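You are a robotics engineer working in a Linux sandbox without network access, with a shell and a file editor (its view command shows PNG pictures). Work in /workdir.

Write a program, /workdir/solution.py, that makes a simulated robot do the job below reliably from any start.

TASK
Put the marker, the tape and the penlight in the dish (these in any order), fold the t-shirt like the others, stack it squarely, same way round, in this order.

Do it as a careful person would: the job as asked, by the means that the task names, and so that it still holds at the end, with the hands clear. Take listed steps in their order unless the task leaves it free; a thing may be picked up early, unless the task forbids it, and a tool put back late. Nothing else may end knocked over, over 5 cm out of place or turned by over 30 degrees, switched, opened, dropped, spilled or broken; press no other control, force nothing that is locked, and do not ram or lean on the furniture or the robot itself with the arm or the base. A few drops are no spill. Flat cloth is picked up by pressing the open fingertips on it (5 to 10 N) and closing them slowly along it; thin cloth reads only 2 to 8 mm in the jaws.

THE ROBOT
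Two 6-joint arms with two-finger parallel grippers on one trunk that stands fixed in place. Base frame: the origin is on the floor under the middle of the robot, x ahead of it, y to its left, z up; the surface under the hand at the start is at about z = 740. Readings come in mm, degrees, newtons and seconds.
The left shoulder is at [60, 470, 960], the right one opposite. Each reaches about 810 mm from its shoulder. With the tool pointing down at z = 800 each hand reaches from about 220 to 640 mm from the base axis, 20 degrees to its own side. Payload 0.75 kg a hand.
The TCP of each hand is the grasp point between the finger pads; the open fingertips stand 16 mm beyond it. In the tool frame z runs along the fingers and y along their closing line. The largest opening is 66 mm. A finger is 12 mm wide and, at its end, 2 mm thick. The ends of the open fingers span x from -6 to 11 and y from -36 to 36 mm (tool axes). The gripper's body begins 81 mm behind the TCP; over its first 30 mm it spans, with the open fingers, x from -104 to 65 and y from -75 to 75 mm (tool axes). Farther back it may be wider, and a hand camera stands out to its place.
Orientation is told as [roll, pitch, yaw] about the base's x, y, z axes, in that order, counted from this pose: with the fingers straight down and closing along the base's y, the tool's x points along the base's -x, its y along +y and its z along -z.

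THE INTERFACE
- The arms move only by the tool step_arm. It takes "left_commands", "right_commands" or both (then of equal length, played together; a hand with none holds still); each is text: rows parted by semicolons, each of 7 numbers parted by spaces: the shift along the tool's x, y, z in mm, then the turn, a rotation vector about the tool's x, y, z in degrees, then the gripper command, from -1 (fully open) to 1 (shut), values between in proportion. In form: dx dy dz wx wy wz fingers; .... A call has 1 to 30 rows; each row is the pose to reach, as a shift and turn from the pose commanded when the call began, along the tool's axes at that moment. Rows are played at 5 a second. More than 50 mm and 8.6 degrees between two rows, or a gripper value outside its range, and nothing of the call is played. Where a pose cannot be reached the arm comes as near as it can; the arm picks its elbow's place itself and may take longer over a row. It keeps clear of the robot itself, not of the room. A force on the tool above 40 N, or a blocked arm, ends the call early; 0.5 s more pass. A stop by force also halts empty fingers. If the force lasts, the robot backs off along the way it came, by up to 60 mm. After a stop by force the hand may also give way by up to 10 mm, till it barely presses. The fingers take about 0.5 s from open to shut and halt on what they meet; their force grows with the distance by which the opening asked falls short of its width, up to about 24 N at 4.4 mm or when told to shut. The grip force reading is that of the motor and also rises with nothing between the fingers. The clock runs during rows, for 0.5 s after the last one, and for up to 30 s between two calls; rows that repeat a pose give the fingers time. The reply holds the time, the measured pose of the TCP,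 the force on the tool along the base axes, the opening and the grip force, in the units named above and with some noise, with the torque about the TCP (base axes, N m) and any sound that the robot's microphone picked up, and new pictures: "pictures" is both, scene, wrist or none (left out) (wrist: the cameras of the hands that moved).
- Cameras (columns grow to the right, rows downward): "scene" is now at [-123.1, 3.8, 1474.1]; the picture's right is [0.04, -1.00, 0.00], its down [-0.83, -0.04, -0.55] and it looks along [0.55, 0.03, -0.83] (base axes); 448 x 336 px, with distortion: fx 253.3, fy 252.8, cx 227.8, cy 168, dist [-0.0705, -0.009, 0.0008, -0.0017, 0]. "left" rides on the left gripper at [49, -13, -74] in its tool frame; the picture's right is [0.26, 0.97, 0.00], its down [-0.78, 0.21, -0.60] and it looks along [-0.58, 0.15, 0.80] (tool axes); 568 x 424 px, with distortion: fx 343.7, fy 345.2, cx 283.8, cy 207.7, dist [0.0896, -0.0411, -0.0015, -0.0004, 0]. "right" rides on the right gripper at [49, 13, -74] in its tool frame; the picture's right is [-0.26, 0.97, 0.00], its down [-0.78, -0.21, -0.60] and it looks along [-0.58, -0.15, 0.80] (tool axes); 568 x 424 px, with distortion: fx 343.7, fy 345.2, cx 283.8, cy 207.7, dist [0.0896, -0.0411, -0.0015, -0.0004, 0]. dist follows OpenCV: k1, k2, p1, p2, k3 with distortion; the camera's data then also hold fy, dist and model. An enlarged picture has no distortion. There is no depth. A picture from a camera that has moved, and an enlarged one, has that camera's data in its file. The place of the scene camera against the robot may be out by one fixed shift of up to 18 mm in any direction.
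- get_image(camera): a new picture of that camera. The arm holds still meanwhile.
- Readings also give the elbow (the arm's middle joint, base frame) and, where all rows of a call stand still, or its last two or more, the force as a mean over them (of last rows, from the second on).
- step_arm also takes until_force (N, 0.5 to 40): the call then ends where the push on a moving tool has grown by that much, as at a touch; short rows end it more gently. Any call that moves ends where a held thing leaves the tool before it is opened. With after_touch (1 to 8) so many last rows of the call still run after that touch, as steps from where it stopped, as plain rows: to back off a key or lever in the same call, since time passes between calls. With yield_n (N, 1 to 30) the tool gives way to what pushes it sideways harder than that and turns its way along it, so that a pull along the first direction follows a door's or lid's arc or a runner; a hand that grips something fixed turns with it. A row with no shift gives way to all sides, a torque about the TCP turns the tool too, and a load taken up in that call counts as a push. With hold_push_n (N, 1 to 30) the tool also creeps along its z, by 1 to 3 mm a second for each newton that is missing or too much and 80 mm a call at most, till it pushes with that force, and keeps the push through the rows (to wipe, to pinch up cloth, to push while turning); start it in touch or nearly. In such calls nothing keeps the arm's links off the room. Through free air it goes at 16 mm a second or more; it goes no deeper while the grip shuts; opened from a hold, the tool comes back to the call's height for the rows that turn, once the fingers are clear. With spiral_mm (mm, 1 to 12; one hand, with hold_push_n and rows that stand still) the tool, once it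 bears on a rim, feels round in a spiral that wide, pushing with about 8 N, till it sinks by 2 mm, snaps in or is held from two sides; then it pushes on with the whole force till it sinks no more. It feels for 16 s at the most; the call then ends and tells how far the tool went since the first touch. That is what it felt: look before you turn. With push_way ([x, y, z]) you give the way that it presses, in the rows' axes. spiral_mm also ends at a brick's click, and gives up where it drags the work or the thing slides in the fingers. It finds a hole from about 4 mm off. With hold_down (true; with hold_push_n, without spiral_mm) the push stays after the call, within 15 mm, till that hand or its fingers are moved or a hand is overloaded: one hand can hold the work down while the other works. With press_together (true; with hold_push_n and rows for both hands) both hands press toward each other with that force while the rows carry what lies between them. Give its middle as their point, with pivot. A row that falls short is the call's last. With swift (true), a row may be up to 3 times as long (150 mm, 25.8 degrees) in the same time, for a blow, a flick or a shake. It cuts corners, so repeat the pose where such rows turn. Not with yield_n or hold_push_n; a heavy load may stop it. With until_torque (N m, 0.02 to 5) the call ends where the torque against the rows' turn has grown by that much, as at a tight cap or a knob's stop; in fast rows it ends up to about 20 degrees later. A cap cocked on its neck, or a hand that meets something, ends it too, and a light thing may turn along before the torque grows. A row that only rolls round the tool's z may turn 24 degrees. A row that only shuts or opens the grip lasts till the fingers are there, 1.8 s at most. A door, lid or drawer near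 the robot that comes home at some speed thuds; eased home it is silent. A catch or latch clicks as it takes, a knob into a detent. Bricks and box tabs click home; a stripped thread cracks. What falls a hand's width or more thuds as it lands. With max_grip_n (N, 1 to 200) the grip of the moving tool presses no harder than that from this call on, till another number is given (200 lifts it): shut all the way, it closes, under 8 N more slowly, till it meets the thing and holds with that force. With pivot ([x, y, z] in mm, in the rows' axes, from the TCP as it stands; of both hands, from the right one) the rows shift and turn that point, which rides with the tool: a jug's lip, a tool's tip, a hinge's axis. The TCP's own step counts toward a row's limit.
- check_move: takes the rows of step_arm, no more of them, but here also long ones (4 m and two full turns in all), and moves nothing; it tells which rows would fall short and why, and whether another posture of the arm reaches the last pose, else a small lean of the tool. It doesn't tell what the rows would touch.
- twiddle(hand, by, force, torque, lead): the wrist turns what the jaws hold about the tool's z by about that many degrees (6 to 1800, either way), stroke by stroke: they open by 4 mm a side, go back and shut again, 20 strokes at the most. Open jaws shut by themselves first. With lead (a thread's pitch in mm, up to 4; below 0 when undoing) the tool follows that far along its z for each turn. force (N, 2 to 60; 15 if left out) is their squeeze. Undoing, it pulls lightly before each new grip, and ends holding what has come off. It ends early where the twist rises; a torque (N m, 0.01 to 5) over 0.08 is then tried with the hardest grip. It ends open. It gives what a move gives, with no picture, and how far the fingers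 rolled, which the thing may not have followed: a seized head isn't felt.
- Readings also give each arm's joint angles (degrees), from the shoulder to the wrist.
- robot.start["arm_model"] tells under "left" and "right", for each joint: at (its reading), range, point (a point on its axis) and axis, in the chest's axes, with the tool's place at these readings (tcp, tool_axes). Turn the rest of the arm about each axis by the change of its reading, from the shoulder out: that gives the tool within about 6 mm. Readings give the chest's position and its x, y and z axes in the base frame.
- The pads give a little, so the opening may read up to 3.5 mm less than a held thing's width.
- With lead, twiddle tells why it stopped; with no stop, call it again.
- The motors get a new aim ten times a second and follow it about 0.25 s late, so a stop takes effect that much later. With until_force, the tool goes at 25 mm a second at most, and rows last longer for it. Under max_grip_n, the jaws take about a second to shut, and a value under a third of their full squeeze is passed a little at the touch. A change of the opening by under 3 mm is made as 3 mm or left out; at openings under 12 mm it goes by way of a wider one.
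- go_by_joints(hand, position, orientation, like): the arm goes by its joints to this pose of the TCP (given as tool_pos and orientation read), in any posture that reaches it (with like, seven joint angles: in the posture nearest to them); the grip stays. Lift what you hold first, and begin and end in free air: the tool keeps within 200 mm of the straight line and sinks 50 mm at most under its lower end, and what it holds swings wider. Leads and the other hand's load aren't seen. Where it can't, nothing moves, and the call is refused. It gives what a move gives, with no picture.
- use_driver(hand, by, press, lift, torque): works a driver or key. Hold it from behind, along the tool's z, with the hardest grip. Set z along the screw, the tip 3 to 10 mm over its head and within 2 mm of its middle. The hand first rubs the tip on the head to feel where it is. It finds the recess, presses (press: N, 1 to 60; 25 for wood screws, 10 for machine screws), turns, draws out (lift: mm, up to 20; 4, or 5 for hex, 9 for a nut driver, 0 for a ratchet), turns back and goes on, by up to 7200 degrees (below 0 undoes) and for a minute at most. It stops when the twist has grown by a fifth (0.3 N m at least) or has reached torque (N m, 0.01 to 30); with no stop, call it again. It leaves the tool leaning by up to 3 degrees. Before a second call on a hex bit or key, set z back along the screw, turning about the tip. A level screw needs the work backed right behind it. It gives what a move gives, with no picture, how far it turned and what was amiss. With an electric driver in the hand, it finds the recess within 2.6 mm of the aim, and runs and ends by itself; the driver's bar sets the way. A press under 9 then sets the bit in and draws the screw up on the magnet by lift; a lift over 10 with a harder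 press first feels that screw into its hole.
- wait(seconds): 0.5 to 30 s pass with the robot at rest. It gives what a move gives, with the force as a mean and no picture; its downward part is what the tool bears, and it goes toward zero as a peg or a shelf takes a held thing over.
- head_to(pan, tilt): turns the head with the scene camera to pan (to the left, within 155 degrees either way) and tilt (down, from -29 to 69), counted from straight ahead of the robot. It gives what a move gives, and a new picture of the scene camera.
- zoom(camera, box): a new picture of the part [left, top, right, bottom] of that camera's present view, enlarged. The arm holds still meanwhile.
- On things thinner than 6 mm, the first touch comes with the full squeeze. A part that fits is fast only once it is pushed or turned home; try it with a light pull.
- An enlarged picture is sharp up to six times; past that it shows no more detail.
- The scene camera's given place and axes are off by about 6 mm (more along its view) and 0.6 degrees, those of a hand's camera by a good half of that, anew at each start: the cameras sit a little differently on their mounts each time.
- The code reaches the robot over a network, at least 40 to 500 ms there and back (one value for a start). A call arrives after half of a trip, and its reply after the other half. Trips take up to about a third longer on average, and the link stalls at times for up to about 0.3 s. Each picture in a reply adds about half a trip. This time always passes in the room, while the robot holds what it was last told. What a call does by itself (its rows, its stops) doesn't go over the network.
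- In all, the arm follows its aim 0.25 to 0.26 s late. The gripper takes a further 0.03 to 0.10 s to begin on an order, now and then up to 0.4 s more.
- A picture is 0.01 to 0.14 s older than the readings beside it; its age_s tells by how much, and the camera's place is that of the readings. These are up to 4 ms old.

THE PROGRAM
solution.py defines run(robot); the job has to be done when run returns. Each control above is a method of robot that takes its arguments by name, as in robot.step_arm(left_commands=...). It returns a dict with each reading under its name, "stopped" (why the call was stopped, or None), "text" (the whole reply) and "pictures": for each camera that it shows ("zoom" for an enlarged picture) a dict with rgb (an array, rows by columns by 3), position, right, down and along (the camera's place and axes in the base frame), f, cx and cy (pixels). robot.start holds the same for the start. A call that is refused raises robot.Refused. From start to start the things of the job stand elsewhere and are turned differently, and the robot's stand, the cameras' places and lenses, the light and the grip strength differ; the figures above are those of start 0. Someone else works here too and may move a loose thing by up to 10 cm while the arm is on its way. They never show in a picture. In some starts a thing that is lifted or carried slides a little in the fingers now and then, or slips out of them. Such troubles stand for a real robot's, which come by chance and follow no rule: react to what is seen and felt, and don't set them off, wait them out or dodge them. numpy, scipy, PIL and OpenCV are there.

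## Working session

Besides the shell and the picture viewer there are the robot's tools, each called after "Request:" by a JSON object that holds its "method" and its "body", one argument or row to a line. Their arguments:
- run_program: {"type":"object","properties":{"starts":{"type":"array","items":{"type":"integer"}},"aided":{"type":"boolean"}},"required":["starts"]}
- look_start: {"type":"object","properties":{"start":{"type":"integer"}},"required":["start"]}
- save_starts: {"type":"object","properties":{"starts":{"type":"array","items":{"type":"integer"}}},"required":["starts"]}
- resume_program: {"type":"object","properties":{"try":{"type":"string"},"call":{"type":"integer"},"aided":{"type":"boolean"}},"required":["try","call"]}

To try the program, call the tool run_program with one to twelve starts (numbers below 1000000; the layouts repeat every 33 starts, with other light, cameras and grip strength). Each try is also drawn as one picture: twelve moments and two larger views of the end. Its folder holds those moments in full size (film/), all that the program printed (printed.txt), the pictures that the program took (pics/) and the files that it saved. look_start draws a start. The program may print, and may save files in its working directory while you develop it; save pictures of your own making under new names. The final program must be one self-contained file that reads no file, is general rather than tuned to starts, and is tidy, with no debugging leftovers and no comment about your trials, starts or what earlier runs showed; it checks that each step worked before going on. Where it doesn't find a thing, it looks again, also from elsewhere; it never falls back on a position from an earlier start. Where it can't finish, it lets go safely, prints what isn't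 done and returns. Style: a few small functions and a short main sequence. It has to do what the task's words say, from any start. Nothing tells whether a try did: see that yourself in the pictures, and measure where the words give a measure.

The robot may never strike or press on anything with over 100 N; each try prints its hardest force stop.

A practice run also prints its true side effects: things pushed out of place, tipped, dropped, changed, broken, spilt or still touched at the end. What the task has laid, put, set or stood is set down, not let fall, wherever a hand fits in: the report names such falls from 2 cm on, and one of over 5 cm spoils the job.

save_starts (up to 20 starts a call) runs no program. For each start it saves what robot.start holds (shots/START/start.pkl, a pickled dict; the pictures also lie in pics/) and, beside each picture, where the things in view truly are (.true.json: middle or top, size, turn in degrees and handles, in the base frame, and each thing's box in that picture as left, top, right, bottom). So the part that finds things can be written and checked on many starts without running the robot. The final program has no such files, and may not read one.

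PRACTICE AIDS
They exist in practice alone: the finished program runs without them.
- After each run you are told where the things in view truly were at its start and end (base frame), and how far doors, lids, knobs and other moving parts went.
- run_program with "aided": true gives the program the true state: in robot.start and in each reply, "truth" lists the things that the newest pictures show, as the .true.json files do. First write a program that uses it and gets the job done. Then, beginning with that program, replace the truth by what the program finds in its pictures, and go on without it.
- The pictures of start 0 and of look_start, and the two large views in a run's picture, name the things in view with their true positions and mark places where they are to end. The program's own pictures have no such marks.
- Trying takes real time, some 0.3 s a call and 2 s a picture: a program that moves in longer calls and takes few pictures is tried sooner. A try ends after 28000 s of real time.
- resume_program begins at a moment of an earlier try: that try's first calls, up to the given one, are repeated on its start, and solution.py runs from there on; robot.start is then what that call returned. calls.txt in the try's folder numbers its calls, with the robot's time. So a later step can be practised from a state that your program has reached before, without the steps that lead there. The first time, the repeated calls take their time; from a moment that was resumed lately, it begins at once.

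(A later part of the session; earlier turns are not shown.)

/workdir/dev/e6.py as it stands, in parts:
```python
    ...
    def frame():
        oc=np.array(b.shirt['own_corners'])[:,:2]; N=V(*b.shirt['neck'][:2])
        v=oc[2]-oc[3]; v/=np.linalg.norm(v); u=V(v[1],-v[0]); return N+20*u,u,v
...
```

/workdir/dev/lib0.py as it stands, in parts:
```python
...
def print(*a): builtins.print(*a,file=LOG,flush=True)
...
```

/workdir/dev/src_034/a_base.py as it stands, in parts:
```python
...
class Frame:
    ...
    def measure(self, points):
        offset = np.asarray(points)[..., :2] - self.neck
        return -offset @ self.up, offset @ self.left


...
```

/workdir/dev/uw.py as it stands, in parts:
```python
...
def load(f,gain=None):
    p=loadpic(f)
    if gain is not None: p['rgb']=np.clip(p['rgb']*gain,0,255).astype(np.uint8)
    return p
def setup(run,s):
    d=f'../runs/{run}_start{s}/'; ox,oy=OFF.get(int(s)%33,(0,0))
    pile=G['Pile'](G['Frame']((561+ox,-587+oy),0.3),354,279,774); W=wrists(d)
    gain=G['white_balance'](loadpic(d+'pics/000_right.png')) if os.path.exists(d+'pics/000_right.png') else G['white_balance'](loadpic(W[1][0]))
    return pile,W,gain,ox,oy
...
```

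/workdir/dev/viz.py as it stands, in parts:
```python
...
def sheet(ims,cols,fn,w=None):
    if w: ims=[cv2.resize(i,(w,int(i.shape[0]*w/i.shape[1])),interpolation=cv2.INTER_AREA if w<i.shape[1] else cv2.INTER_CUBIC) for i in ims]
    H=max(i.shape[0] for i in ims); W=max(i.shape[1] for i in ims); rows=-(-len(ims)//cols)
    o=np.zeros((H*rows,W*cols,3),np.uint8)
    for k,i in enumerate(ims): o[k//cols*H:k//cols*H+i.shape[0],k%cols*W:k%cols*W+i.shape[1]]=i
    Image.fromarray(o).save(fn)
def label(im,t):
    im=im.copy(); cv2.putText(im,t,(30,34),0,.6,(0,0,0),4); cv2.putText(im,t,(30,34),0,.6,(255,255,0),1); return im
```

View /workdir/dev/out/b.png

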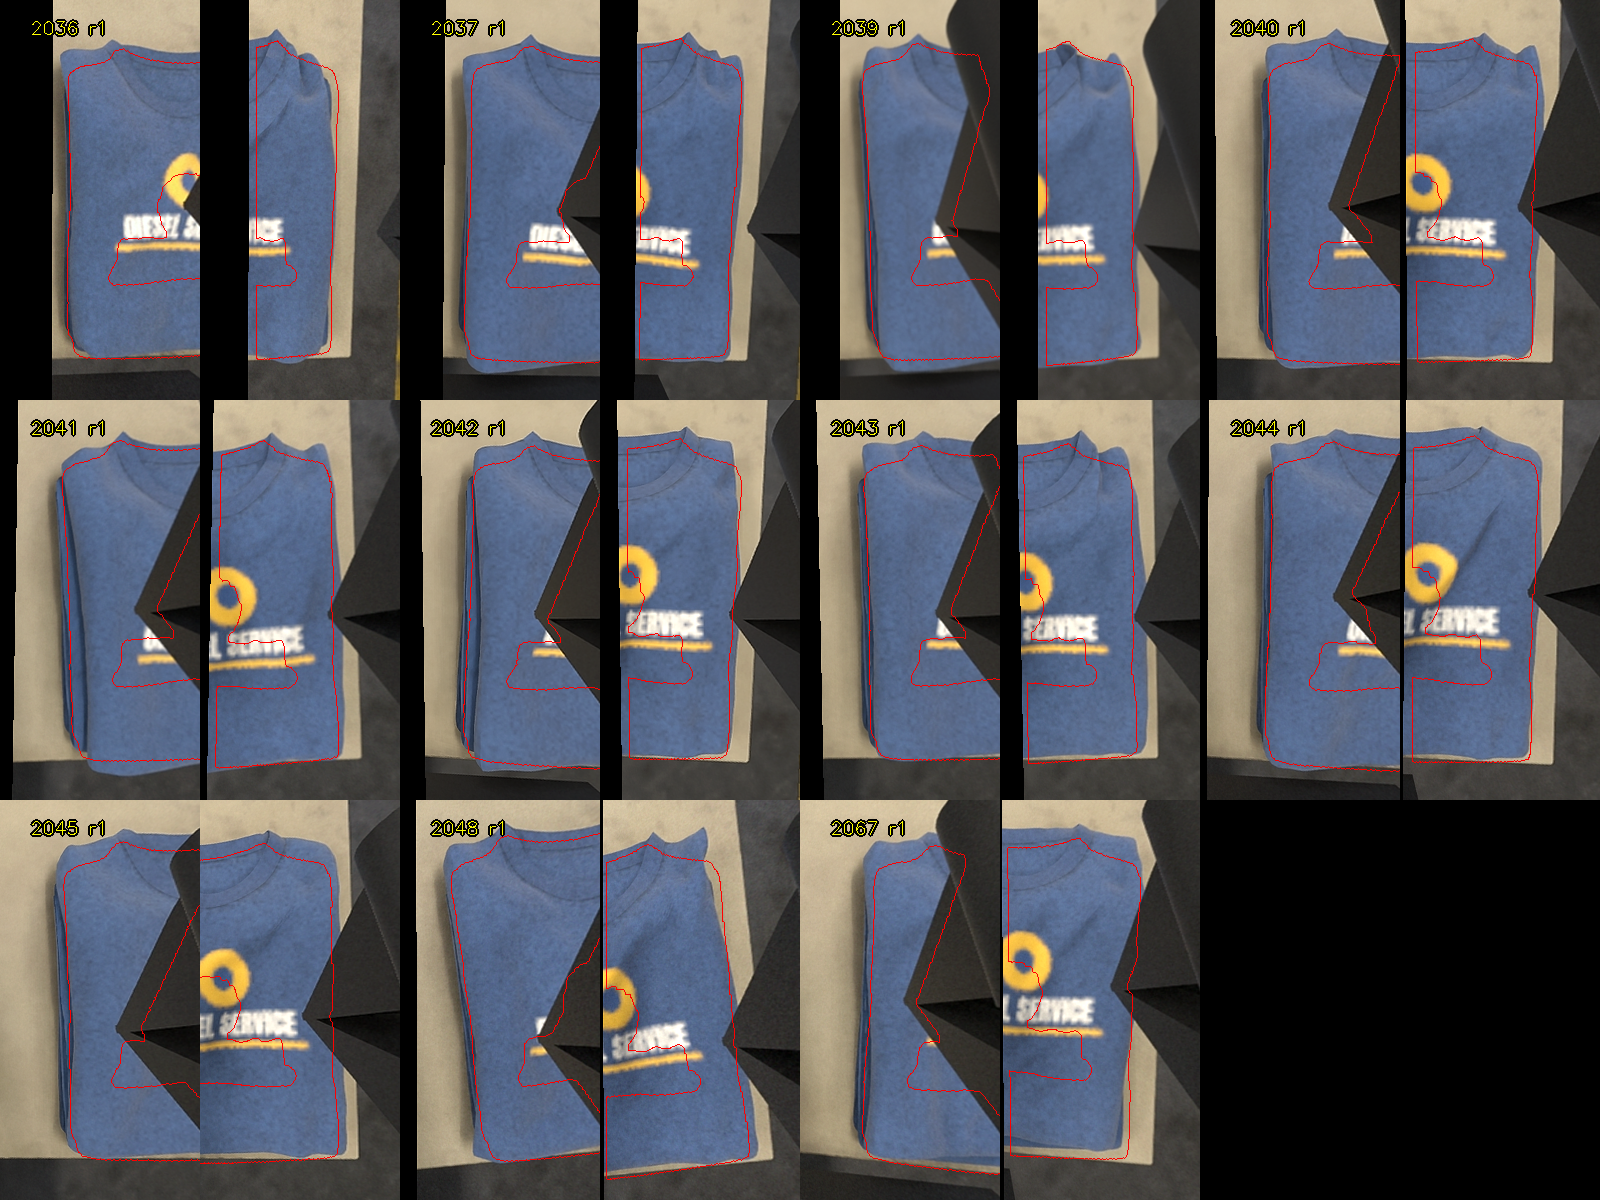

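View /workdir/runs/034_start2038/film.png

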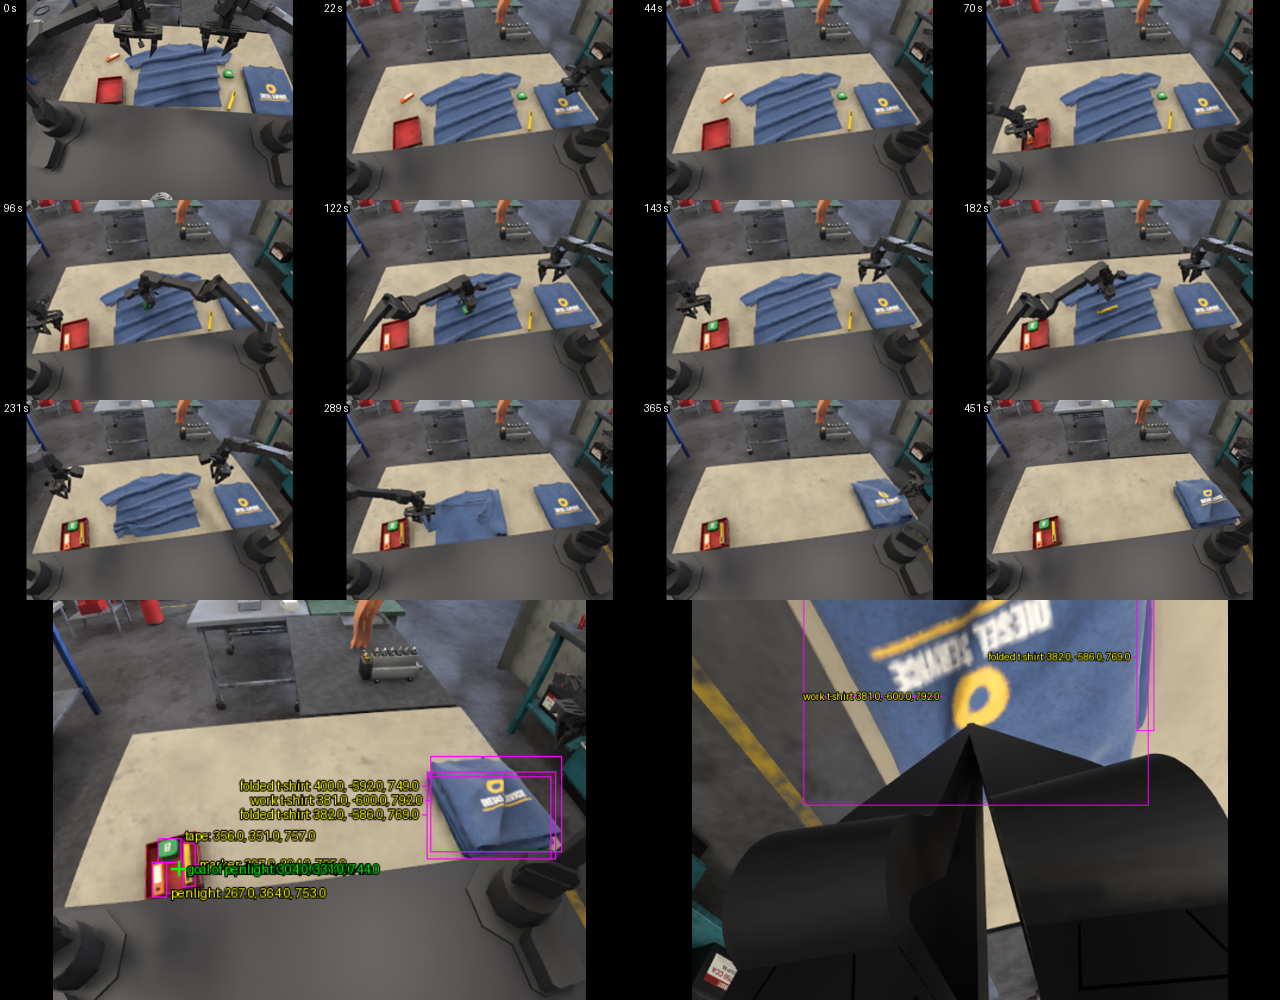

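```bash
cd /workdir/dev; cat src/c_cloth.py
```

```text
# ---------------------------------------------------------------- the t-shirt: seeing and taking it

Pile = namedtuple('Pile', 'frame length width top')


def cloth_in(picture, z, pieces=1):
    """The outline of the largest piece or pieces of cloth in a picture."""
    outlines = coloured(picture, 'cloth')
    if not outlines:
        raise Failed('the t-shirt is nowhere to be seen')
    return on_plane(picture, np.concatenate(outlines[:pieces]), z)


def cloth_picture(eyes, centre, radius):
    """A picture of the cloth around a point, a wider one if none shows."""
    picture = eyes.look(at(centre, TABLE), radius)
    return picture if coloured(picture, 'cloth') else eyes.look(at(centre, TABLE), np.multiply(radius, 1.7))


def cloth_outline(eyes, centre, radius):
    return cloth_in(cloth_picture(eyes, centre, radius), TABLE + 5)


def survey_pile(arms, eyes):
    """Feels for the pile's top and measures its edges. Its frame starts at the top shirt's neck."""
    arms.park()
    picture = cloth_picture(eyes, (440, -600), (270, 200))
    outline = cloth_in(picture, TABLE + 30)
    middle = (outline.min(0) + outline.max(0)) / 2
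    arms.move({'right': [(at(middle, 900), tool(0), SHUT), (at(middle, 830),)]})
    arms.feel({'right': (0, 0, -85)}, 9)
    top = arms.tip('right')[2]
    note('pile top', top)  # dev
    arms.park(['right'])
    upper, lower = (cloth_in(picture, z) for z in (top - 6, (top + TABLE) / 2 + 2))
    rough = Frame(middle, 0)
    flank = np.array([rough(d, side_at(upper, rough, d, -1)) for d in range(-100, 101, 10)])
    yaw = math.degrees(math.atan(np.polyfit(flank[:, 0], flank[:, 1], 1)[0]))
    axes = Frame((0, 0), yaw)
    far, right = axes.measure(lower)[0].min(), np.median(axes.measure(flank)[1])
    near, left = axes.measure(lower)[0].max(), np.percentile(axes.measure(lower)[1], 90)
    note('pile', np.round(axes(far, (left + right) / 2)[:2]), round(yaw, 1), np.round([near - far, left - right, top]))  # dev
    if not (300 < near - far < 420 and 230 < left - right < 330 and top < TABLE + 75 and abs(yaw) < 10):
        raise Failed('the pile could not be measured')
    return Pile(Frame(axes(far, (left + right) / 2)[:2], yaw), near - far, left - right, top)


def folding_place(pile):
    """The frame that the t-shirt is folded in: beside the pile, with room for a sleeve between them."""
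    return Frame(pile.frame(-12, pile.width / 2 + 381)[:2], pile.frame.yaw)


def neck_of(outline, frame):
    """The middle between the two peaks of the neckline, which lie about the frame's middle line."""
    d, w = frame.measure(outline)
    first = np.argmin(np.where(abs(w) < 150, d, np.inf))
    second = np.argmin(np.where(abs(abs(w - w[first]) - 140) < 28, d, np.inf))
    return outline[[first, second]].mean(0)


def spread_shirt(eyes, centre):
    """The outline and the frame of the t-shirt while both sleeves are out."""
    outline = cloth_outline(eyes, centre, (340, 400))
    cuffs = outline[[np.argmax(outline[:, 1]), np.argmin(outline[:, 1])]]
    rough = Frame(cuffs.mean(0), bearing(cuffs[0] - cuffs[1]) - 90)
    return outline, Frame(neck_of(outline, rough), rough.yaw)


def hem_middle(outline, frame):
    """(d, w) of the hem's middle; the trunk may hide one corner, so d is that of the lower one."""
    d, w = frame.measure(outline)
    corners = [np.argmax(d + w), np.argmax(d - w)]
    return d[corners].max(), w[corners].mean()


def farthest(values, across, line):
    """The largest of an outline's values where it crosses a line."""
    crossing = values[abs(across - line) < 12]
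    if not len(crossing):
        raise Failed('an edge of the t-shirt is not where it should be')
    return crossing.max()


def hem_at(outline, frame, w):
    return farthest(*frame.measure(outline), w)


def side_at(outline, frame, d, side):
    along, w = frame.measure(outline)
    return side * farthest(side * w, along, d)


def press(arms, grips, surface):
    """Sets the open fingertips on the cloth; grips maps hands to (place, axes, opening)."""
    arms.move({hand: [(at(place, surface + 100), axes, opening), (at(place, surface + 40),)]
               for hand, (place, axes, opening) in grips.items()})
    arms.approach({hand: at(place, surface + 28) for hand, (place, _, _) in grips.items()})
    goals = {hand: at(place, surface - 0.5 + lowest(axes, opening)) for hand, (place, axes, opening) in grips.items()}
    arms.approach(goals)
    for _ in range(3):
        light = [hand for hand in grips if arms.tip(hand)[2] - goals[hand][2] < 3 and arms.reply[hand + '_force'][2] < 22]
        note(' press', {h: (np.round(arms.tip(h) - goals[h], 1).tolist(), arms.reply[h + '_force'][2]) for h in grips})  # dev
        if not light:
            break
        for hand in light:
            goals[hand][2] -= 3
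        arms.shift(light, (0, 0, -3), (0, 0, -3))


def holds_cloth(arms, hands):
    return all(arms.width(hand) > EMPTY for hand in hands)


def pinch(arms, grips, surface=TABLE, slide=(0, 0)):
    """Pinches the cloth up, sliding meanwhile. Returns whether every hand holds it; if not, all let go."""
    press(arms, grips, surface)
    if np.any(slide):
        arms.move({hand: [(arms.aim[hand][0] + at(slide, 0), None, 12), (None, None, SHUT)] for hand in grips}, 9, 1)
    else:
        arms.grip(grips, SHUT)
    if holds_cloth(arms, grips):
        arms.shift(grips, (0, 0, 16), (0, 0, 16))
    note(' pinch', {h: arms.width(h) for h in grips}, 't', arms.reply['t'])  # dev
    if holds_cloth(arms, grips):
        return True
    let_go(arms, grips, np.zeros(2))
    return False


def let_go(arms, hands, away, opening=36):
    arms.grip(hands, opening)
    arms.rise(hands, at(12 * away, 25), at(10 * away, 80))


def persist(what, attempt, *arguments):
    if not any(attempt(*arguments) for _ in range(4)):
        raise Failed(what + ' failed four times')


# ---------------------------------------------------------------- the t-shirt: folding it

HEM_SPREAD = 195                            # of each hand from the middle of the hem
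CUFF = 225                                  # d of a sleeve's end
FOLD_LINES = {'right': 138, 'left': 106}    # the left side grows and the right one shrinks in turning over
FOLD_SLACK = {'right': 22, 'left': 36}      # by which a sleeve is laid short at first
FOLD_SLANT = {'right': 15, 'left': 0}       # and toward the neck, which keeps the fold's near end from flaring


def free_hem(arms, places, yaw, brink, allowance=0):
    """Pushes the hem away where it is too near the trunk or the table's brink for a grip. Returns whether it was."""
    goal = max(TRUNK_CLEARANCE + 37, brink + 62)
    near = {hand: place for hand, place in places.items() if place[0] < goal - 17 - allowance}
    if near:
        press(arms, {hand: ((max(x, brink), y), tool(yaw, 18, 180), 40) for hand, (x, y, _) in near.items()}, TABLE)
        arms.move({hand: [(arms.aim[hand][0] + (goal - place[0], 0, 0),)] for hand, place in near.items()}, 15, 1)
        arms.shift(near, (0, 0, 70))
    return bool(near)


def take_hem(arms, eyes, shirt, brink):
    """Takes the hem by its edge with both hands, one finger of each beside it and one on it."""
    arms.move({hand: [(at((400, 360 * side), 960), tool(-90 * side))] for hand, side in SIDE.items()})
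    outline = cloth_outline(eyes, (480, -30), (300, 400))
    state('freed', eyes)  # dev
    _, middle = hem_middle(outline, shirt)
    lines = {hand: middle + side * HEM_SPREAD for hand, side in SIDE.items()}
    places = {hand: shirt(hem_at(outline, shirt, w) - 14, w) for hand, w in lines.items()}
    note(' hem', round(middle), {h: np.round(g) for h, g in places.items()}, joints(arms))  # dev
    if free_hem(arms, places, shirt.yaw, brink, allowance=34):
        return False
    return pinch(arms, {hand: (places[hand], tool(-90 * side), 44) for hand, side in SIDE.items()})


def carry_hem(arms, table, spread, stations, step=40):
    """Leads both hands through stations (d, height, lean toward the neck) of the table's frame."""
    ways = {hand: [] for hand in SIDE}
    for d, height, lean in stations:
        for hand, side in SIDE.items():
            tip = table(d, side * spread, TABLE + height)
            ways[hand].append((tip, reaching(hand, tip, tool(table.yaw - 90 * side, lean, table.yaw))))
    if not (arms.move(ways, step) and holds_cloth(arms, SIDE)):
        raise Failed('the hem slipped from the fingers')


def draw_smooth(arms, eyes, table):
    """Lifts the hem and draws the shirt by it until the neck is at the frame's origin.

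    Returns the hands' spread and how far the neck has stayed short."""
    spread = np.linalg.norm(arms.tip('left') - arms.tip('right')) / 2 - 2
    begin = np.mean([table.measure(arms.tip(hand))[0] for hand in SIDE])
    back, height = 430, 330
    carry_hem(arms, table, spread, [(begin, 100, 0), (begin + 30, 220, 5), (back, height, 10)])
    spread += 19
    carry_hem(arms, table, spread, [(back, height, 10)])
    for _ in range(4):
        short = -table.measure(neck_of(cloth_outline(eyes, table(-10, 0), (130, 170)), table))[0]
        note(' neck', round(short), back, TRUTH.get('work t-shirt', {}).get('neck'))  # dev
        if short < 7:
            break
        back += short + 4
        carry_hem(arms, table, spread, [(back, height, 10)], 15)
    return spread, short


def fold_hem(arms, eyes, table, length):
    """Lays the hem over onto the chest, so that the shirt is as long as the pile. Returns the shirt's frame."""
    outline, shirt = spread_shirt(eyes, (520, -30))
    state('init', eyes)  # dev
    hem, middle = hem_middle(outline, shirt)
    note(' shirt', np.round(shirt.neck), round(shirt.yaw, 1), round(hem), round(middle))  # dev
    brink = table(length + 12, 0)[0]
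    free_hem(arms, {hand: shirt(hem - 20, middle + side * HEM_SPREAD) for hand, side in SIDE.items()}, shirt.yaw, brink)
    persist('taking the hem', take_hem, arms, eyes, shirt, brink)
    spread, short = draw_smooth(arms, eyes, table)
    land = 118 - short
    carry_hem(arms, table, spread, [(length + 15, length - 133, 0), (land + 140, 140, -20), (land + 30, 38, -35)])
    carry_hem(arms, table, spread, [(land, 32, -35)], 20)
    arms.approach({hand: table(land, side * spread, TABLE + 22) for hand, side in SIDE.items()})
    let_go(arms, SIDE, table.up)
    arms.park()
    outline, shirt = spread_shirt(eyes, table(150, 0))
    state('half', eyes); note(' shirt', np.round(shirt.neck), round(shirt.yaw, 1), 'length', round(hem_at(outline, shirt, 0)))  # dev
    if hem_at(outline, shirt, 0) > length + 70:
        raise Failed('the hem did not stay folded')
    return shirt


def take_cuff(arms, eyes, hand, shirt):
    """Pinches a sleeve near its end."""
    outline = cloth_outline(eyes, shirt(CUFF, SIDE[hand] * 200), (200, 210))
    place = shirt(CUFF, side_at(outline, shirt, CUFF, SIDE[hand]) - SIDE[hand] * 24)
    return pinch(arms, {hand: (place, level(hand, place, shirt.yaw), 36)})


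def arch(begin, end, height, swerve=0):
    """Ten points of a bow from begin to end, which first swerves so far along x."""
    angles = np.linspace(0, math.pi, 11)[1:]
    parts = (1 - np.cos(angles)) / 2
    aside = np.interp(parts, [0, 0.25, 0.65], [0, swerve, 0])
    return [at(begin + part * (end - begin) + (x, 0, 0), begin[2] + (end[2] - begin[2]) * a / math.pi + height * math.sin(a))
            for a, part, x in zip(angles, parts, aside)]


def side_fold(eyes, shirt, side):
    """How far from the shirt's middle a side's fold lies; the arm may hide a part of it."""
    picture = eyes.look(shirt(170, 110 * side), (220, 130))
    keep('sidefold', picture)  # dev
    d, w = shirt.measure(cloth_in(picture, TABLE + 5, pieces=3))
    note(' along', [int((side * w)[(abs(d - line) < 12) & (abs(w) < 210)].max(initial=0)) for line in range(50, 350, 40)])  # dev
    return np.percentile([(side * w)[(abs(d - line) < 12) & (abs(w) < 210)].max(initial=0) for line in range(50, 330, 20)], 75)


def fold_side(arms, eyes, hand, shirt):
    """Folds a side in by its sleeve, and draws that on until the fold lies on its line."""
    side, line = SIDE[hand], FOLD_LINES[hand]
    persist('taking the %s sleeve' % hand, take_cuff, arms, eyes, hand, shirt)
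    d, w = shirt.measure(arms.tip(hand))
    end = shirt(d - FOLD_SLANT[hand], side * (2 * line + FOLD_SLACK[hand]) - w, TABLE + 28)
    way = arch(shirt(d, w, TABLE + 12), end, 100)
    arms.move({hand: [(tip, reaching(hand, tip, tool(shirt.yaw))) for tip in way]}, 35, 1)
    for _ in range(4):
        if not holds_cloth(arms, [hand]):
            raise Failed('the %s sleeve slipped from the fingers' % hand)
        outside = side_fold(eyes, shirt, side) - line
        note(' flap', hand, round(line), round(outside, 1), np.round(shirt.measure(arms.tip(hand))))  # dev
        if outside < 3:
            break
        tip = arms.aim[hand][0] - at(side * min(2 * outside, 30) * shirt.left, 0)
        arms.move({hand: [(tip, reaching(hand, tip, tool(shirt.yaw)))]}, 15, 1)
    let_go(arms, [hand], -side * shirt.left)
    arms.park([hand])


def folded_width(outline, shirt):
    return np.mean([side_at(outline, shirt, d, 1) - side_at(outline, shirt, d, -1) for d in (120, 190, 260)])


def fold_shirt(arms, eyes, pile):
    """Folds the hem up and both sides in. Returns the shirt's frame."""
    shirt = fold_hem(arms, eyes, folding_place(pile), pile.length)
    for hand in FOLD_LINES:
        fold_side(arms, eyes, hand, shirt)
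    outline = cloth_outline(eyes, shirt(170, 0), (250, 260))
    if folded_width(outline, shirt) > pile.width + 40:
        raise Failed('the sides did not stay folded')
    return Frame(neck_of(outline, shirt), shirt.yaw)


# ---------------------------------------------------------------- the t-shirt: stacking it

DRAW_GRIP = 179     # d of the grip that draws the folded shirt without turning it
TURN_GRIP = 186     # of the grip that turns it over, from the shoulder
OVERLAP = 7         # of the shirt on the pile's edge before it is turned over
EDGE_ROOM = 22      # that a finger needs on the pile's top, beside the shirt


def left_fold(outline, shirt, pile):
    """How far the upper half of the shirt's left fold is from the pile."""
    fold = np.array([shirt(d, side_at(outline, shirt, d, 1)) for d in range(80, 340, 20)]); d, w = pile.frame.measure(fold)  # dev
    note(' fold', round(w.mean() - pile.width / 2), 'turned', round(-math.degrees(math.atan(np.polyfit(d, w, 1)[0])), 1), 'neck', np.round(shirt.neck), TRUTH.get('work t-shirt', {}).get('neck'))  # dev
    fold = [shirt(d, side_at(outline, shirt, d, 1)) for d in range(60, 220, 20)]
    return pile.frame.measure(fold)[1].mean() - pile.width / 2


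def take_fold(arms, eyes, shirt, d, side):
    """Takes a side of the folded shirt by its edge, one finger beside it and one on it."""
    outline = cloth_outline(eyes, shirt(170, 40 * side), (240, 200))
    place = shirt(d, side_at(outline, shirt, d, side) - side * 15)
    axes = reaching('right', place, tool(shirt.yaw, 20 * (side > 0), shirt.yaw - 90))
    return pinch(arms, {'right': (place, axes, 50)}, slide=-side * 15 * shirt.left)


def draw_to_pile(arms, eyes, shirt, pile):
    """Draws the folded shirt by its right edge until that lies on the pile's edge. Returns its new frame."""
    outline = cloth_outline(eyes, shirt(170, 0), (250, 260))
    goal = np.clip(folded_width(outline, shirt), 240, 262) - OVERLAP
    note(' packet', [round(side_at(outline, shirt, d, side)) for side in (1, -1) for d in (50, 190, 320)], round(goal))  # dev
    way = (goal - left_fold(outline, shirt, pile)) * pile.frame.left + (pile.frame.measure(shirt.neck)[0] + 8) * pile.frame.up
    state('flap', eyes)  # dev
    persist('taking the right fold', take_fold, arms, eyes, shirt, DRAW_GRIP, -1)
    length, start = np.linalg.norm(way), arms.tip('right')[:2]
    along = way / length
    stations = [(20, 0), (length - 140, 0), (length - 70, 35), (length - 30, 35)]
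    arms.move({'right': [(at(start + gone * along, pile.top + height),) for gone, height in stations]}, 25)
    shirt = Frame(shirt.neck + way, pile.frame.yaw)
    for _ in range(4):
        short = left_fold(cloth_outline(eyes, shirt(170, 60), (250, 260)), shirt, pile) - goal
        if short < 5 or not holds_cloth(arms, ['right']):
            break
        arms.shift(['right'], at(short * along, 0), step=15)
    arms.move({'right': [(at(arms.aim['right'][0], pile.top + 22),)]})
    let_go(arms, ['right'], -shirt.left)
    if short > 30:
        raise Failed('the t-shirt could not be drawn up to the pile')
    arms.move({'right': [(at((330, -700), 1000), tool(0))]})
    eyes.look(pile.frame(180, 140, 790), (230, 340)); state('dragged', eyes)  # dev
    return shirt


def turn_onto_pile(arms, eyes, shirt, pile):
    """Turns the folded shirt over its right edge onto the pile, with pauses for the cloth to follow."""
    corner = corners_of(cloth_outline(eyes, shirt(170, 60), (250, 220)), shirt, 1)[1]
    far = np.clip(shirt.measure(corner)[0], -22, 30)
    note(' corner', np.round(pile.frame.measure(corner)), round(far))  # dev
    persist('taking the left fold', take_fold, arms, eyes, shirt, far + TURN_GRIP, 1)
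    end = pile.frame(TURN_GRIP - 3, 36 - pile.width / 2, pile.top + 23)
    way = arch(at(arms.tip('right'), TABLE + 20), end, 45, swerve=25)
    leans = np.interp(range(1, 11), (0, 4, 10), (20, -25, -35))
    poses = [(tip, tool(shirt.yaw, lean, shirt.yaw - 90)) for tip, lean in zip(way, leans)]
    for part in (poses[:3], poses[3:5], poses[5:7], poses[7:]):
        if not (arms.move({'right': part}, 35, hold=1) and holds_cloth(arms, ['right'])):
            raise Failed('the left fold slipped from the fingers')
    arms.approach({'right': end})
    let_go(arms, ['right'], -shirt.left, 50)


def pile_from_above(arms, eyes, pile):
    """Pictures of the pile's right and left side by the right hand's camera, always from the same places."""
    pictures = {}
    arms.move({'right': [(at(arms.aim['right'][0], max(arms.aim['right'][0][2], 920)),),
                         (pile.frame(160, -15, 1080), tool(pile.frame.yaw - 75), SHUT)]})
    for side, w in ((-1, -15), (1, 186)):
        arms.move({'right': [(pile.frame(190, w, 1080),)]}, hold=2)
        pictures[side] = eyes.from_hand('right')
        keep('wpile%d' % (side > 0), pictures[side])  # dev
    return pictures


def tint(picture):
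    """Red against blue: over 1 on the table, under 0.78 on cloth, and lower on the pile than on the t-shirt."""
    rgb = cv2.GaussianBlur(picture['rgb'].astype(np.float32), (0, 0), 1.5) + 1
    return rgb[..., 0] / rgb[..., 2]


def patches_on(pile, picture, mask, z):
    """The outline of what a mask covers on the pile, though the fingers may cut it in two."""
    outlines = [on_plane(picture, outline, z) for outline in
                patches(cv2.morphologyEx(mask.astype(np.uint8), cv2.MORPH_OPEN, np.ones((7, 7), np.uint8)))]
    outlines = [outline for outline in outlines if cv2.contourArea(outline) > 6000
                and np.linalg.norm(outline.mean(0) - pile.frame(pile.length / 2, 0)[:2]) < 190]
    if not outlines:
        raise Failed("the hand's camera does not see the t-shirt on the pile")
    return np.concatenate(outlines)


def corners_of(outline, frame, side):
    """The near and the far corner on one side."""
    d, w = frame.measure(outline)
    return np.array([outline[reach > reach.max() - 5].mean(0) for reach in (side * w + d, side * w - d)])


def outlines_on_pile(bare, covered, pile, side):
    """One side of the pile and of the shirt on it, both shifted so that the pile's lies where it was surveyed."""
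    before, after = tint(bare), tint(covered)
    under = patches_on(pile, bare, before < 0.78, pile.top - 8)
    over = patches_on(pile, covered, (after < 0.78) & (after > np.median(before[before < 0.78]) + 0.03), pile.top + 17)
    surveyed = [pile.frame(d, side * pile.width / 2)[:2] for d in (pile.length + 4, 30)]
    shift = (surveyed - corners_of(under, pile.frame, side)).mean(0)
    return under + shift, over + shift


def inset(under, over, frame, d, side):
    """How far the shirt's edge lies inside the pile's."""
    return side * (side_at(under, frame, d, side) - side_at(over, frame, d, side))


def pinch_on_pile(arms, pile, place):
    """Takes the shirt's right edge with a light push, the outer finger on the pile."""
    opening, yaw = 48, pile.frame.yaw
    axes = reaching('right', at(place, pile.top), tool(yaw, 20, yaw + 90), yaw)
    low = pile.top + lowest(axes, opening)
    arms.move({'right': [(at(place, low + 110), axes, opening), (at(place, low + 42),)]})
    arms.approach({'right': at(place, low + 28)})
    arms.approach({'right': at(place, low + 3)})
    tip, slide = arms.aim['right'][0], at(10 * pile.frame.left, 0)
    z = arms.tip('right') - at(place, low)  # dev
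    arms.play({'right': [(tip + part * slide, axes, (1 - part) * opening) for part in [0] * 5 + [0.2, 0.4, 0.6, 0.8, 1, 1]]},
              hold_push_n=6)
    note(' ppinch', np.round(z), round(arms.tip('right')[2] - low), arms.reply['right_force'], arms.width('right'))  # dev
    return holds_cloth(arms, ['right'])


def pull_edge(arms, pile, edge, way):
    """Takes the shirt's right edge at a point, or after a miss a little farther in, and carries it along the way."""
    d, w = pile.frame.measure(edge)
    w = max(w, EDGE_ROOM - pile.width / 2)
    for inward in (16, 27):
        place = pile.frame(d, w + inward)[:2]
        if pinch_on_pile(arms, pile, place):
            arms.shift(['right'], (0, 0, 24), at(place + way - arms.tip('right')[:2], 24), step=12)
            note(' held', arms.width('right'))  # dev
            arms.approach({'right': at(place + way, pile.top + 14)})
            let_go(arms, ['right'], -pile.frame.left, 48)
            return
        arms.rise(['right'], (0, 0, 100))


def end_insets(under, over, frame, side):
    """How far the shirt's near and far end lie inside the pile's, on one side."""
    piles, shirts = (d[side * w > 45] for d, w in (frame.measure(outline) for outline in (under, over)))
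    if not len(shirts):
        raise Failed('the t-shirt does not cover the pile')
    return piles.max() - shirts.max(), shirts.min() - piles.min()


def edge_point(outline, pile, d):
    """The point of the shirt's right edge at d, or nearer the middle where the corner lies far inside."""
    along, w = pile.frame.measure(outline)
    return outline[np.argmin(abs(along - d) + 0.3 * w + 3 * np.maximum(w + pile.width / 2 - 60, 0))]


def corner_pulls(sides, pile, first):
    """Where to take the shirt's right edge and how to move it, so that its corners come onto the pile's.

    The far corner always gets a first pull, which takes out the crease that the turn leaves at the collar."""
    frame, (under, over) = pile.frame, sides[-1]
    near, far = end_insets(under, over, frame, -1)
    pulls = []
    for d, ahead, creased in ((pile.length - 32 - np.clip(near, 4, 25), np.clip(-near - 2, -10, 15), False),
                              (60, 8 + np.clip(far - 10, 0, 25), first)):
        edge = edge_point(over, pile, d)
        d, w = frame.measure(edge)
        right, left = w - side_at(under, frame, d, -1), inset(*sides[1], frame, d, 1)
        way = np.clip(right - np.clip((right + left) / 2, -13, 4), 18 if creased else 10, 50)
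        wanted = right > (0 if creased else 16 if first else 20) or (left < -20 and right > -7)
        note(' pull' if wanted else ' keep', round(d), round(right), round(left), round(way), round(ahead))  # dev
        if wanted:
            pulls.append((edge, ahead * frame.up - way * frame.left))
    return pulls


def misfit(sides, pile):
    """The largest distance between an edge of the shirt and the pile's; the fingers hide the middle of one."""
    gaps = [inset(*sides[side], pile.frame, d, side) for side in sides for d in (70, pile.length - 90, pile.length - 45)]
    return np.abs([*gaps, *np.ravel([end_insets(*sides[side], pile.frame, side) for side in sides])]).max()


def square_corners(arms, eyes, pile, bare):
    """Pulls the corners that trailed in the turn out to the pile's."""
    for turn in range(4):
        covered = pile_from_above(arms, eyes, pile)
        sides = {side: outlines_on_pile(bare[side], covered[side], pile, side) for side in covered}
        for side, (under, over) in sides.items(): note(' side', side, 'insets', [round(inset(under, over, pile.frame, d, side)) for d in (70, 120, 190, 260, pile.length - 35)], 'near,far', np.round(end_insets(under, over, pile.frame, side)))  # dev
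        pulls = corner_pulls(sides, pile, turn == 0) if turn < 3 else []
        if not pulls:
            break
        for pull in pulls:
            pull_edge(arms, pile, *pull)
    arms.move({'right': [(at((330, -780), 1040), tool(0))]}); eyes.look(pile.frame(180, 0, 790), (230, 200)); state('end%d' % turn, eyes); note(' misfit', round(misfit(sides, pile)))  # dev
    if misfit(sides, pile) > 25:
        raise Failed("an edge of the t-shirt lies %.0f mm from the pile's" % misfit(sides, pile))


def stack_shirt(arms, eyes, shirt, pile):
    bare = pile_from_above(arms, eyes, pile)
    arms.park(['right'])
    shirt = draw_to_pile(arms, eyes, shirt, pile)
    turn_onto_pile(arms, eyes, shirt, pile)
    square_corners(arms, eyes, pile, bare)
```

```bash
cd /workdir/dev; cat > /tmp/w38.py <<'E'
import sys; sys.path.insert(0,'/workdir/dev')
from uw import *
pile,W,gain,ox,oy=setup('034','2038')
ims=[]
print(len(W[1]),len(W[-1]))
for r in range(len(W[1])):
    for side in (-1,1):
        p=load(W[side][r],gain); im=p['rgb'].copy()
        ims.append(label(cv2.resize(im,(480,int(480*im.shape[0]/im.shape[1]))),f'r{r} side{side}'))
        if r:
            b=load(W[side][0],gain)
            try:
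                under,over=G['outlines_on_pile'](b,p,pile,side)
                out=[]
                for d in (70,120,190,260,319):
                    try: out.append(round(G['inset'](under,over,pile.frame,d,side)))
                    except Exception as e: out.append(None)
                print(r,side,out,np.round(G['end_insets'](under,over,pile.frame,side)))
            except Exception as e: print(r,side,e)
sheet(ims,4,'out/b.png')
E
python3 /tmp/w38.py; tail -30 ../runs/034_start2038/calls.txt | cut -c1-200
```

```text
4 4
1 -1 [14, 9, 10, 12, 34] [ 11. -11.]
1 1 [-8, -7, -7, -8, -8] [ 9. -8.]
2 -1 [21, 26, 48, -17, -11] [11. -7.]
2 1 [6, 8, 6, 4, 2] [ 9. -9.]
3 -1 [30, 35, 106, -9, -16] [ 15. -11.]
3 1 [None, None, None, 9, 7] [  7. 209.]
272 402.7 s step_arm
273 404.2 s step_arm
274 407.3 s step_arm
275 408.7 s step_arm
276 409.1 s zoom
277 411.4 s step_arm
278 411.7 s zoom
279 415.1 s step_arm
280 416.5 s step_arm
281 417.9 s step_arm
282 420.9 s step_arm
283 422.6 s step_arm
284 424.0 s step_arm
285 425.6 s step_arm
286 427.0 s step_arm
287 430.1 s step_arm
288 431.5 s step_arm
289 431.8 s zoom
290 434.2 s step_arm
291 434.5 s zoom
292 437.6 s step_arm
293 437.9 s zoom
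294 441.3 s step_arm
295 441.7 s zoom
296 443.6 s step_arm
297 443.9 s zoom
298 446.1 s step_arm
299 447.6 s step_arm
300 447.9 s zoom
301 451.1 s step_arm
```

View /workdir/dev/out/b.png

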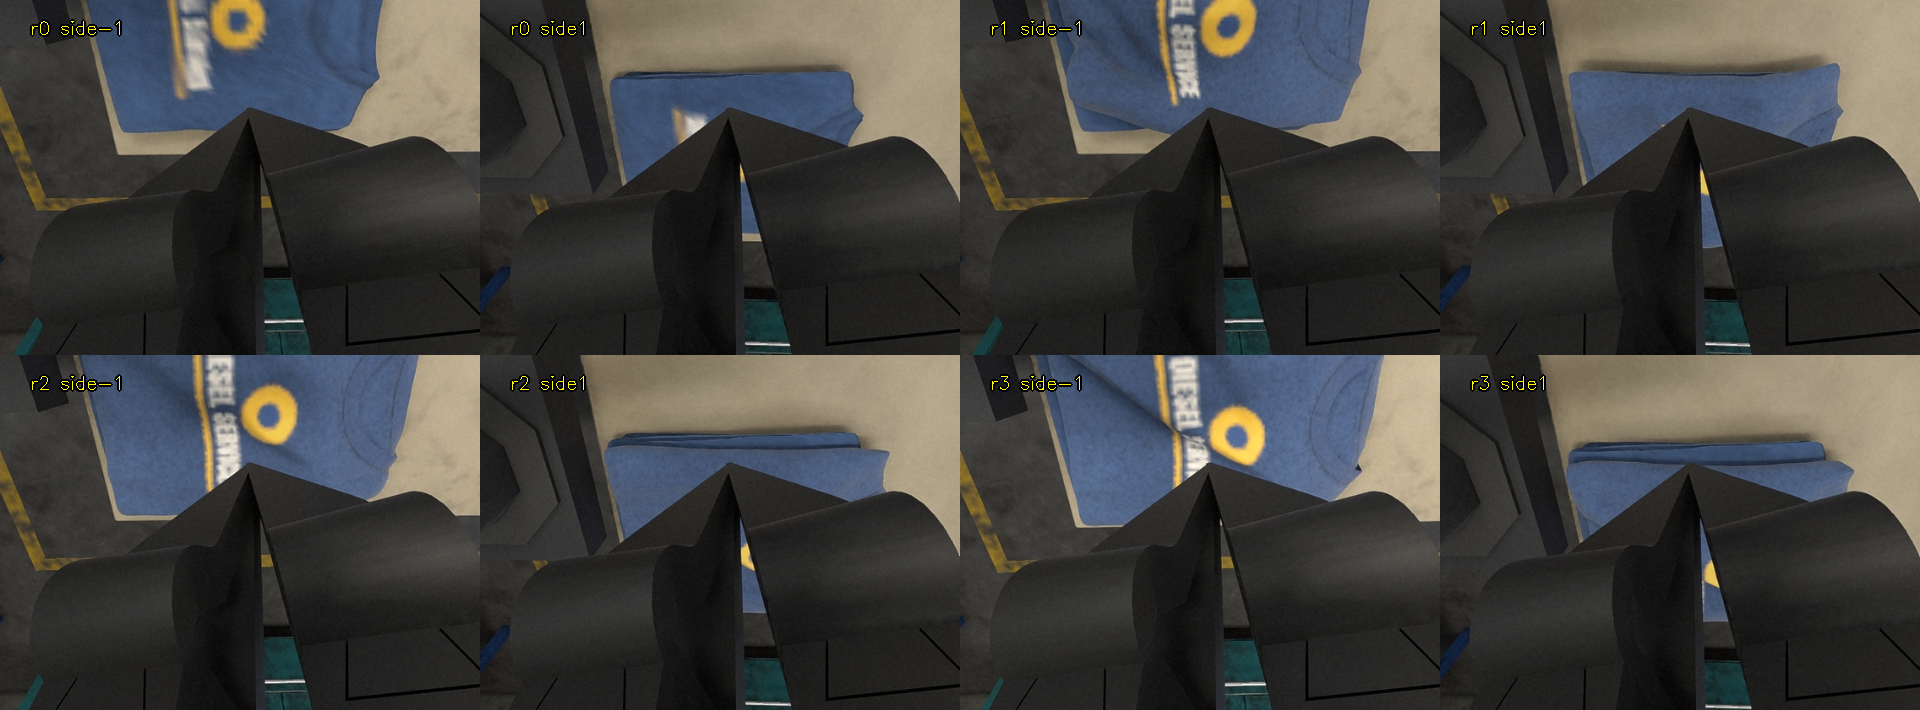

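```bash
cd /workdir/dev; cat > /tmp/sh.py <<'E'
import sys; sys.path.insert(0,'/workdir/dev')
from uw import *
def tipline(p,z):
    # fingertip: topmost dark pixel near the middle column
    g=p['rgb'].max(2); h,w=g.shape
    return on_plane_(p,np.array([[w*0.52,h*0.305]]),z)[0]
on_plane_=G['on_plane']
for d in sorted(glob.glob('../runs/03[124]_start*')):
    run,s=re.match(r'.*/(\d+)_start(\d+)',d).groups()
    try: pile,W,gain,ox,oy=setup(run,s)
    except Exception as e: print(run,s,e); continue
    txt=''
    for side in (-1,1):
        b=load(W[side][0],gain)
        under=G['patches_on'](pile,b,G['tint'](b)<0.78,pile.top-8)
        surveyed=[pile.frame(dd, side*pile.width/2)[:2] for dd in (pile.length+4,30)]
        sh=(surveyed-G['corners_of'](under,pile.frame,side))
        txt+=' | sh %s'%np.round(sh.mean(0)).astype(int)
        if side<0:
            txt+=' tip '+' '.join('%d'%pile.frame.measure(tipline(load(f),pile.top+17)+sh.mean(0))[1] for f in W[side])
    print(run,s,int(s)%33,txt)
E
python3 /tmp/sh.py; cat src/d_main.py; grep -n "def from_hand" -A14 src/a_base.py
```

```text
031 2013 0  | sh [-11 -20] tip -153 -152 -146 | sh [ 2 -6]
031 2014 1  | sh [ 2 -4] tip -137 -136 -125 | sh [ 0 22]
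031 2015 2  | sh [-19   9] tip -123 -122 -119 | sh [-16  18]
031 2016 3  | sh [-15 -60] tip -186 -184 -190 -191 | sh [ 18 -41]
031 2017 4  | sh [12 -3] tip -123 -124 -115 | sh [ 9 23]
031 2018 5  | sh [-9 -7] tip -143 -145 -130 | sh [-1 -2]
031 2019 6  | sh [-1 -3] tip -137 -136 -124 | sh [ 0 10]
031 2020 7  | sh [-17 -41] tip -172 -174 -161 | sh [ 11 -23]
031 2021 8  | sh [ -7 -22] tip -154 -155 -145 | sh [  3 -12]
031 2022 9  | sh [ -1 -15] tip -147 -147 -138 | sh [6 3]
031 2023 10  | sh [28 -5] tip -136 -132 -130 | sh [21 28]
031 2024 11  | sh [11 11] tip -122 -119 -109 | sh [-3 29]
032 2015 2  | sh [-19  10] tip -123 -123 -124 | sh [-17  18]
032 2025 12  | sh [-9 -6] tip -140 -138 -129 | sh [-7  8]
032 2026 13  | sh [ -4 -17] tip -151 -148 -136 | sh [4 2]
032 2027 14  | sh [-16  -3] tip -139 -138 -125 | sh [-17   4]
032 2028 15  | sh [-2  1] tip -133 -131 -123 | sh [-3 17]
032 2029 16  | sh [-6 -4] tip -135 -138 -126 | sh [-4  9]
032 2030 17  | sh [  3 -24] tip -156 -155 -143 | sh [14 -5]
032 2031 18  | sh [-3  4] tip -130 -127 -112 | sh [-8 11]
032 2032 19  | sh [-14  20] tip -116 -117 -116 | sh [-23  24]
032 2033 20  | sh [ -9 -45] tip -180 -182 -177 | sh [ 17 -20]
032 2034 21  | sh [33  4] tip -129 -126 -118 | sh [18 37]
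032 2035 22  | sh [-5 -1] tip -134 -136 -121 | sh [-8  8]
034 2036 23  | sh [-15 -54] tip -182 -182 -174 | sh [ 20 -30]
034 2037 24  | sh [ -9 -34] tip -167 -167 -161 | sh [ 10 -20]
034 2038 25  | sh [ 4 20] tip -101 -102 -85 -76 | sh [-14  37]
034 2039 26  | sh [ -7 -42] tip -171 -169 -159 | sh [ 17 -21]
034 2040 27  | sh [-5 -5] tip -139 -139 -126 | sh [-5  9]
034 2041 28  | sh [-7 -6] tip -141 -138 -129 | sh [-5  9]
034 2042 29  | sh [ 12 -21] tip -151 -150 -140 | sh [15  5]
034 2043 30  | sh [  4 -17] tip -150 -150 -142 | sh [11  7]
034 2044 31  | sh [13 -4] tip -136 -133 -124 | sh [ 8 19]
034 2045 32  | sh [ 0 22] tip -113 -112 -95 | sh [-12  33]
034 2048 2  | sh [-14   5] tip -128 -128 -127 | sh [-12  15]
034 2067 21  | sh [36 -2] tip -130 -128 -122 | sh [21 32]


# ---------------------------------------------------------------- the job

def run(robot):
    variant(robot)  # dev
    arms, eyes = Arms(robot), Eyes(robot)
    undone = ['filling the dish', 'folding the t-shirt', 'stacking it squarely', 'putting the full dish back']
    try:
        eyes.calibrate(arms)
        pile = survey_pile(arms, eyes)
        with dish_aside(arms, eyes, folding_place(pile)(0, 462)[1]) as dish:
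            fill_dish(arms, eyes, dish)
            undone.pop(0)
            if globals().get('ITEMS_ONLY'): raise Failed('items only')  # dev
            shirt = fold_shirt(arms, eyes, pile)
            undone.pop(0)
            stack_shirt(arms, eyes, shirt, pile)
            undone.pop(0)
        check_dish(arms, eyes)
        print('The job is done.')
        note('done', arms.reply['t'])  # dev
    except (Failed, robot.Refused) as failure:
        print('Stopped, as %s. Not made sure of: %s.' % (failure, ', '.join(undone)))
        note('FAILED', failure, undone)  # dev
381:    def from_hand(self, hand):
382-        height, width, _ = self.robot.start['pictures'][hand]['rgb'].shape
383-        return self.enlarged(hand, [0, 0, width, height])
384-
385-    def calibrate(self, arms):
386-        sightings = []
387-
388-        def misses(error):
389-            return np.array([(project(corrected(picture, error), tip) - pixel) * 900 / picture['f']
390-                             for picture, tip, pixel in sightings])
391-
392-        for places in (((520, 330, 805), (390, -580, 830)), ((510, 140, 815), (540, -290, 810)),
393-                       ((340, 80, 815), (330, -200, 815)), ((340, 300, 810), (440, -220, 815))):
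394-            arms.move({hand: [(np.add(place, (0, 0, 40)), tool(0), SHUT), (np.array(place, float),)]
395-                       for hand, place in zip(SIDE, places)}, hold=1)
```

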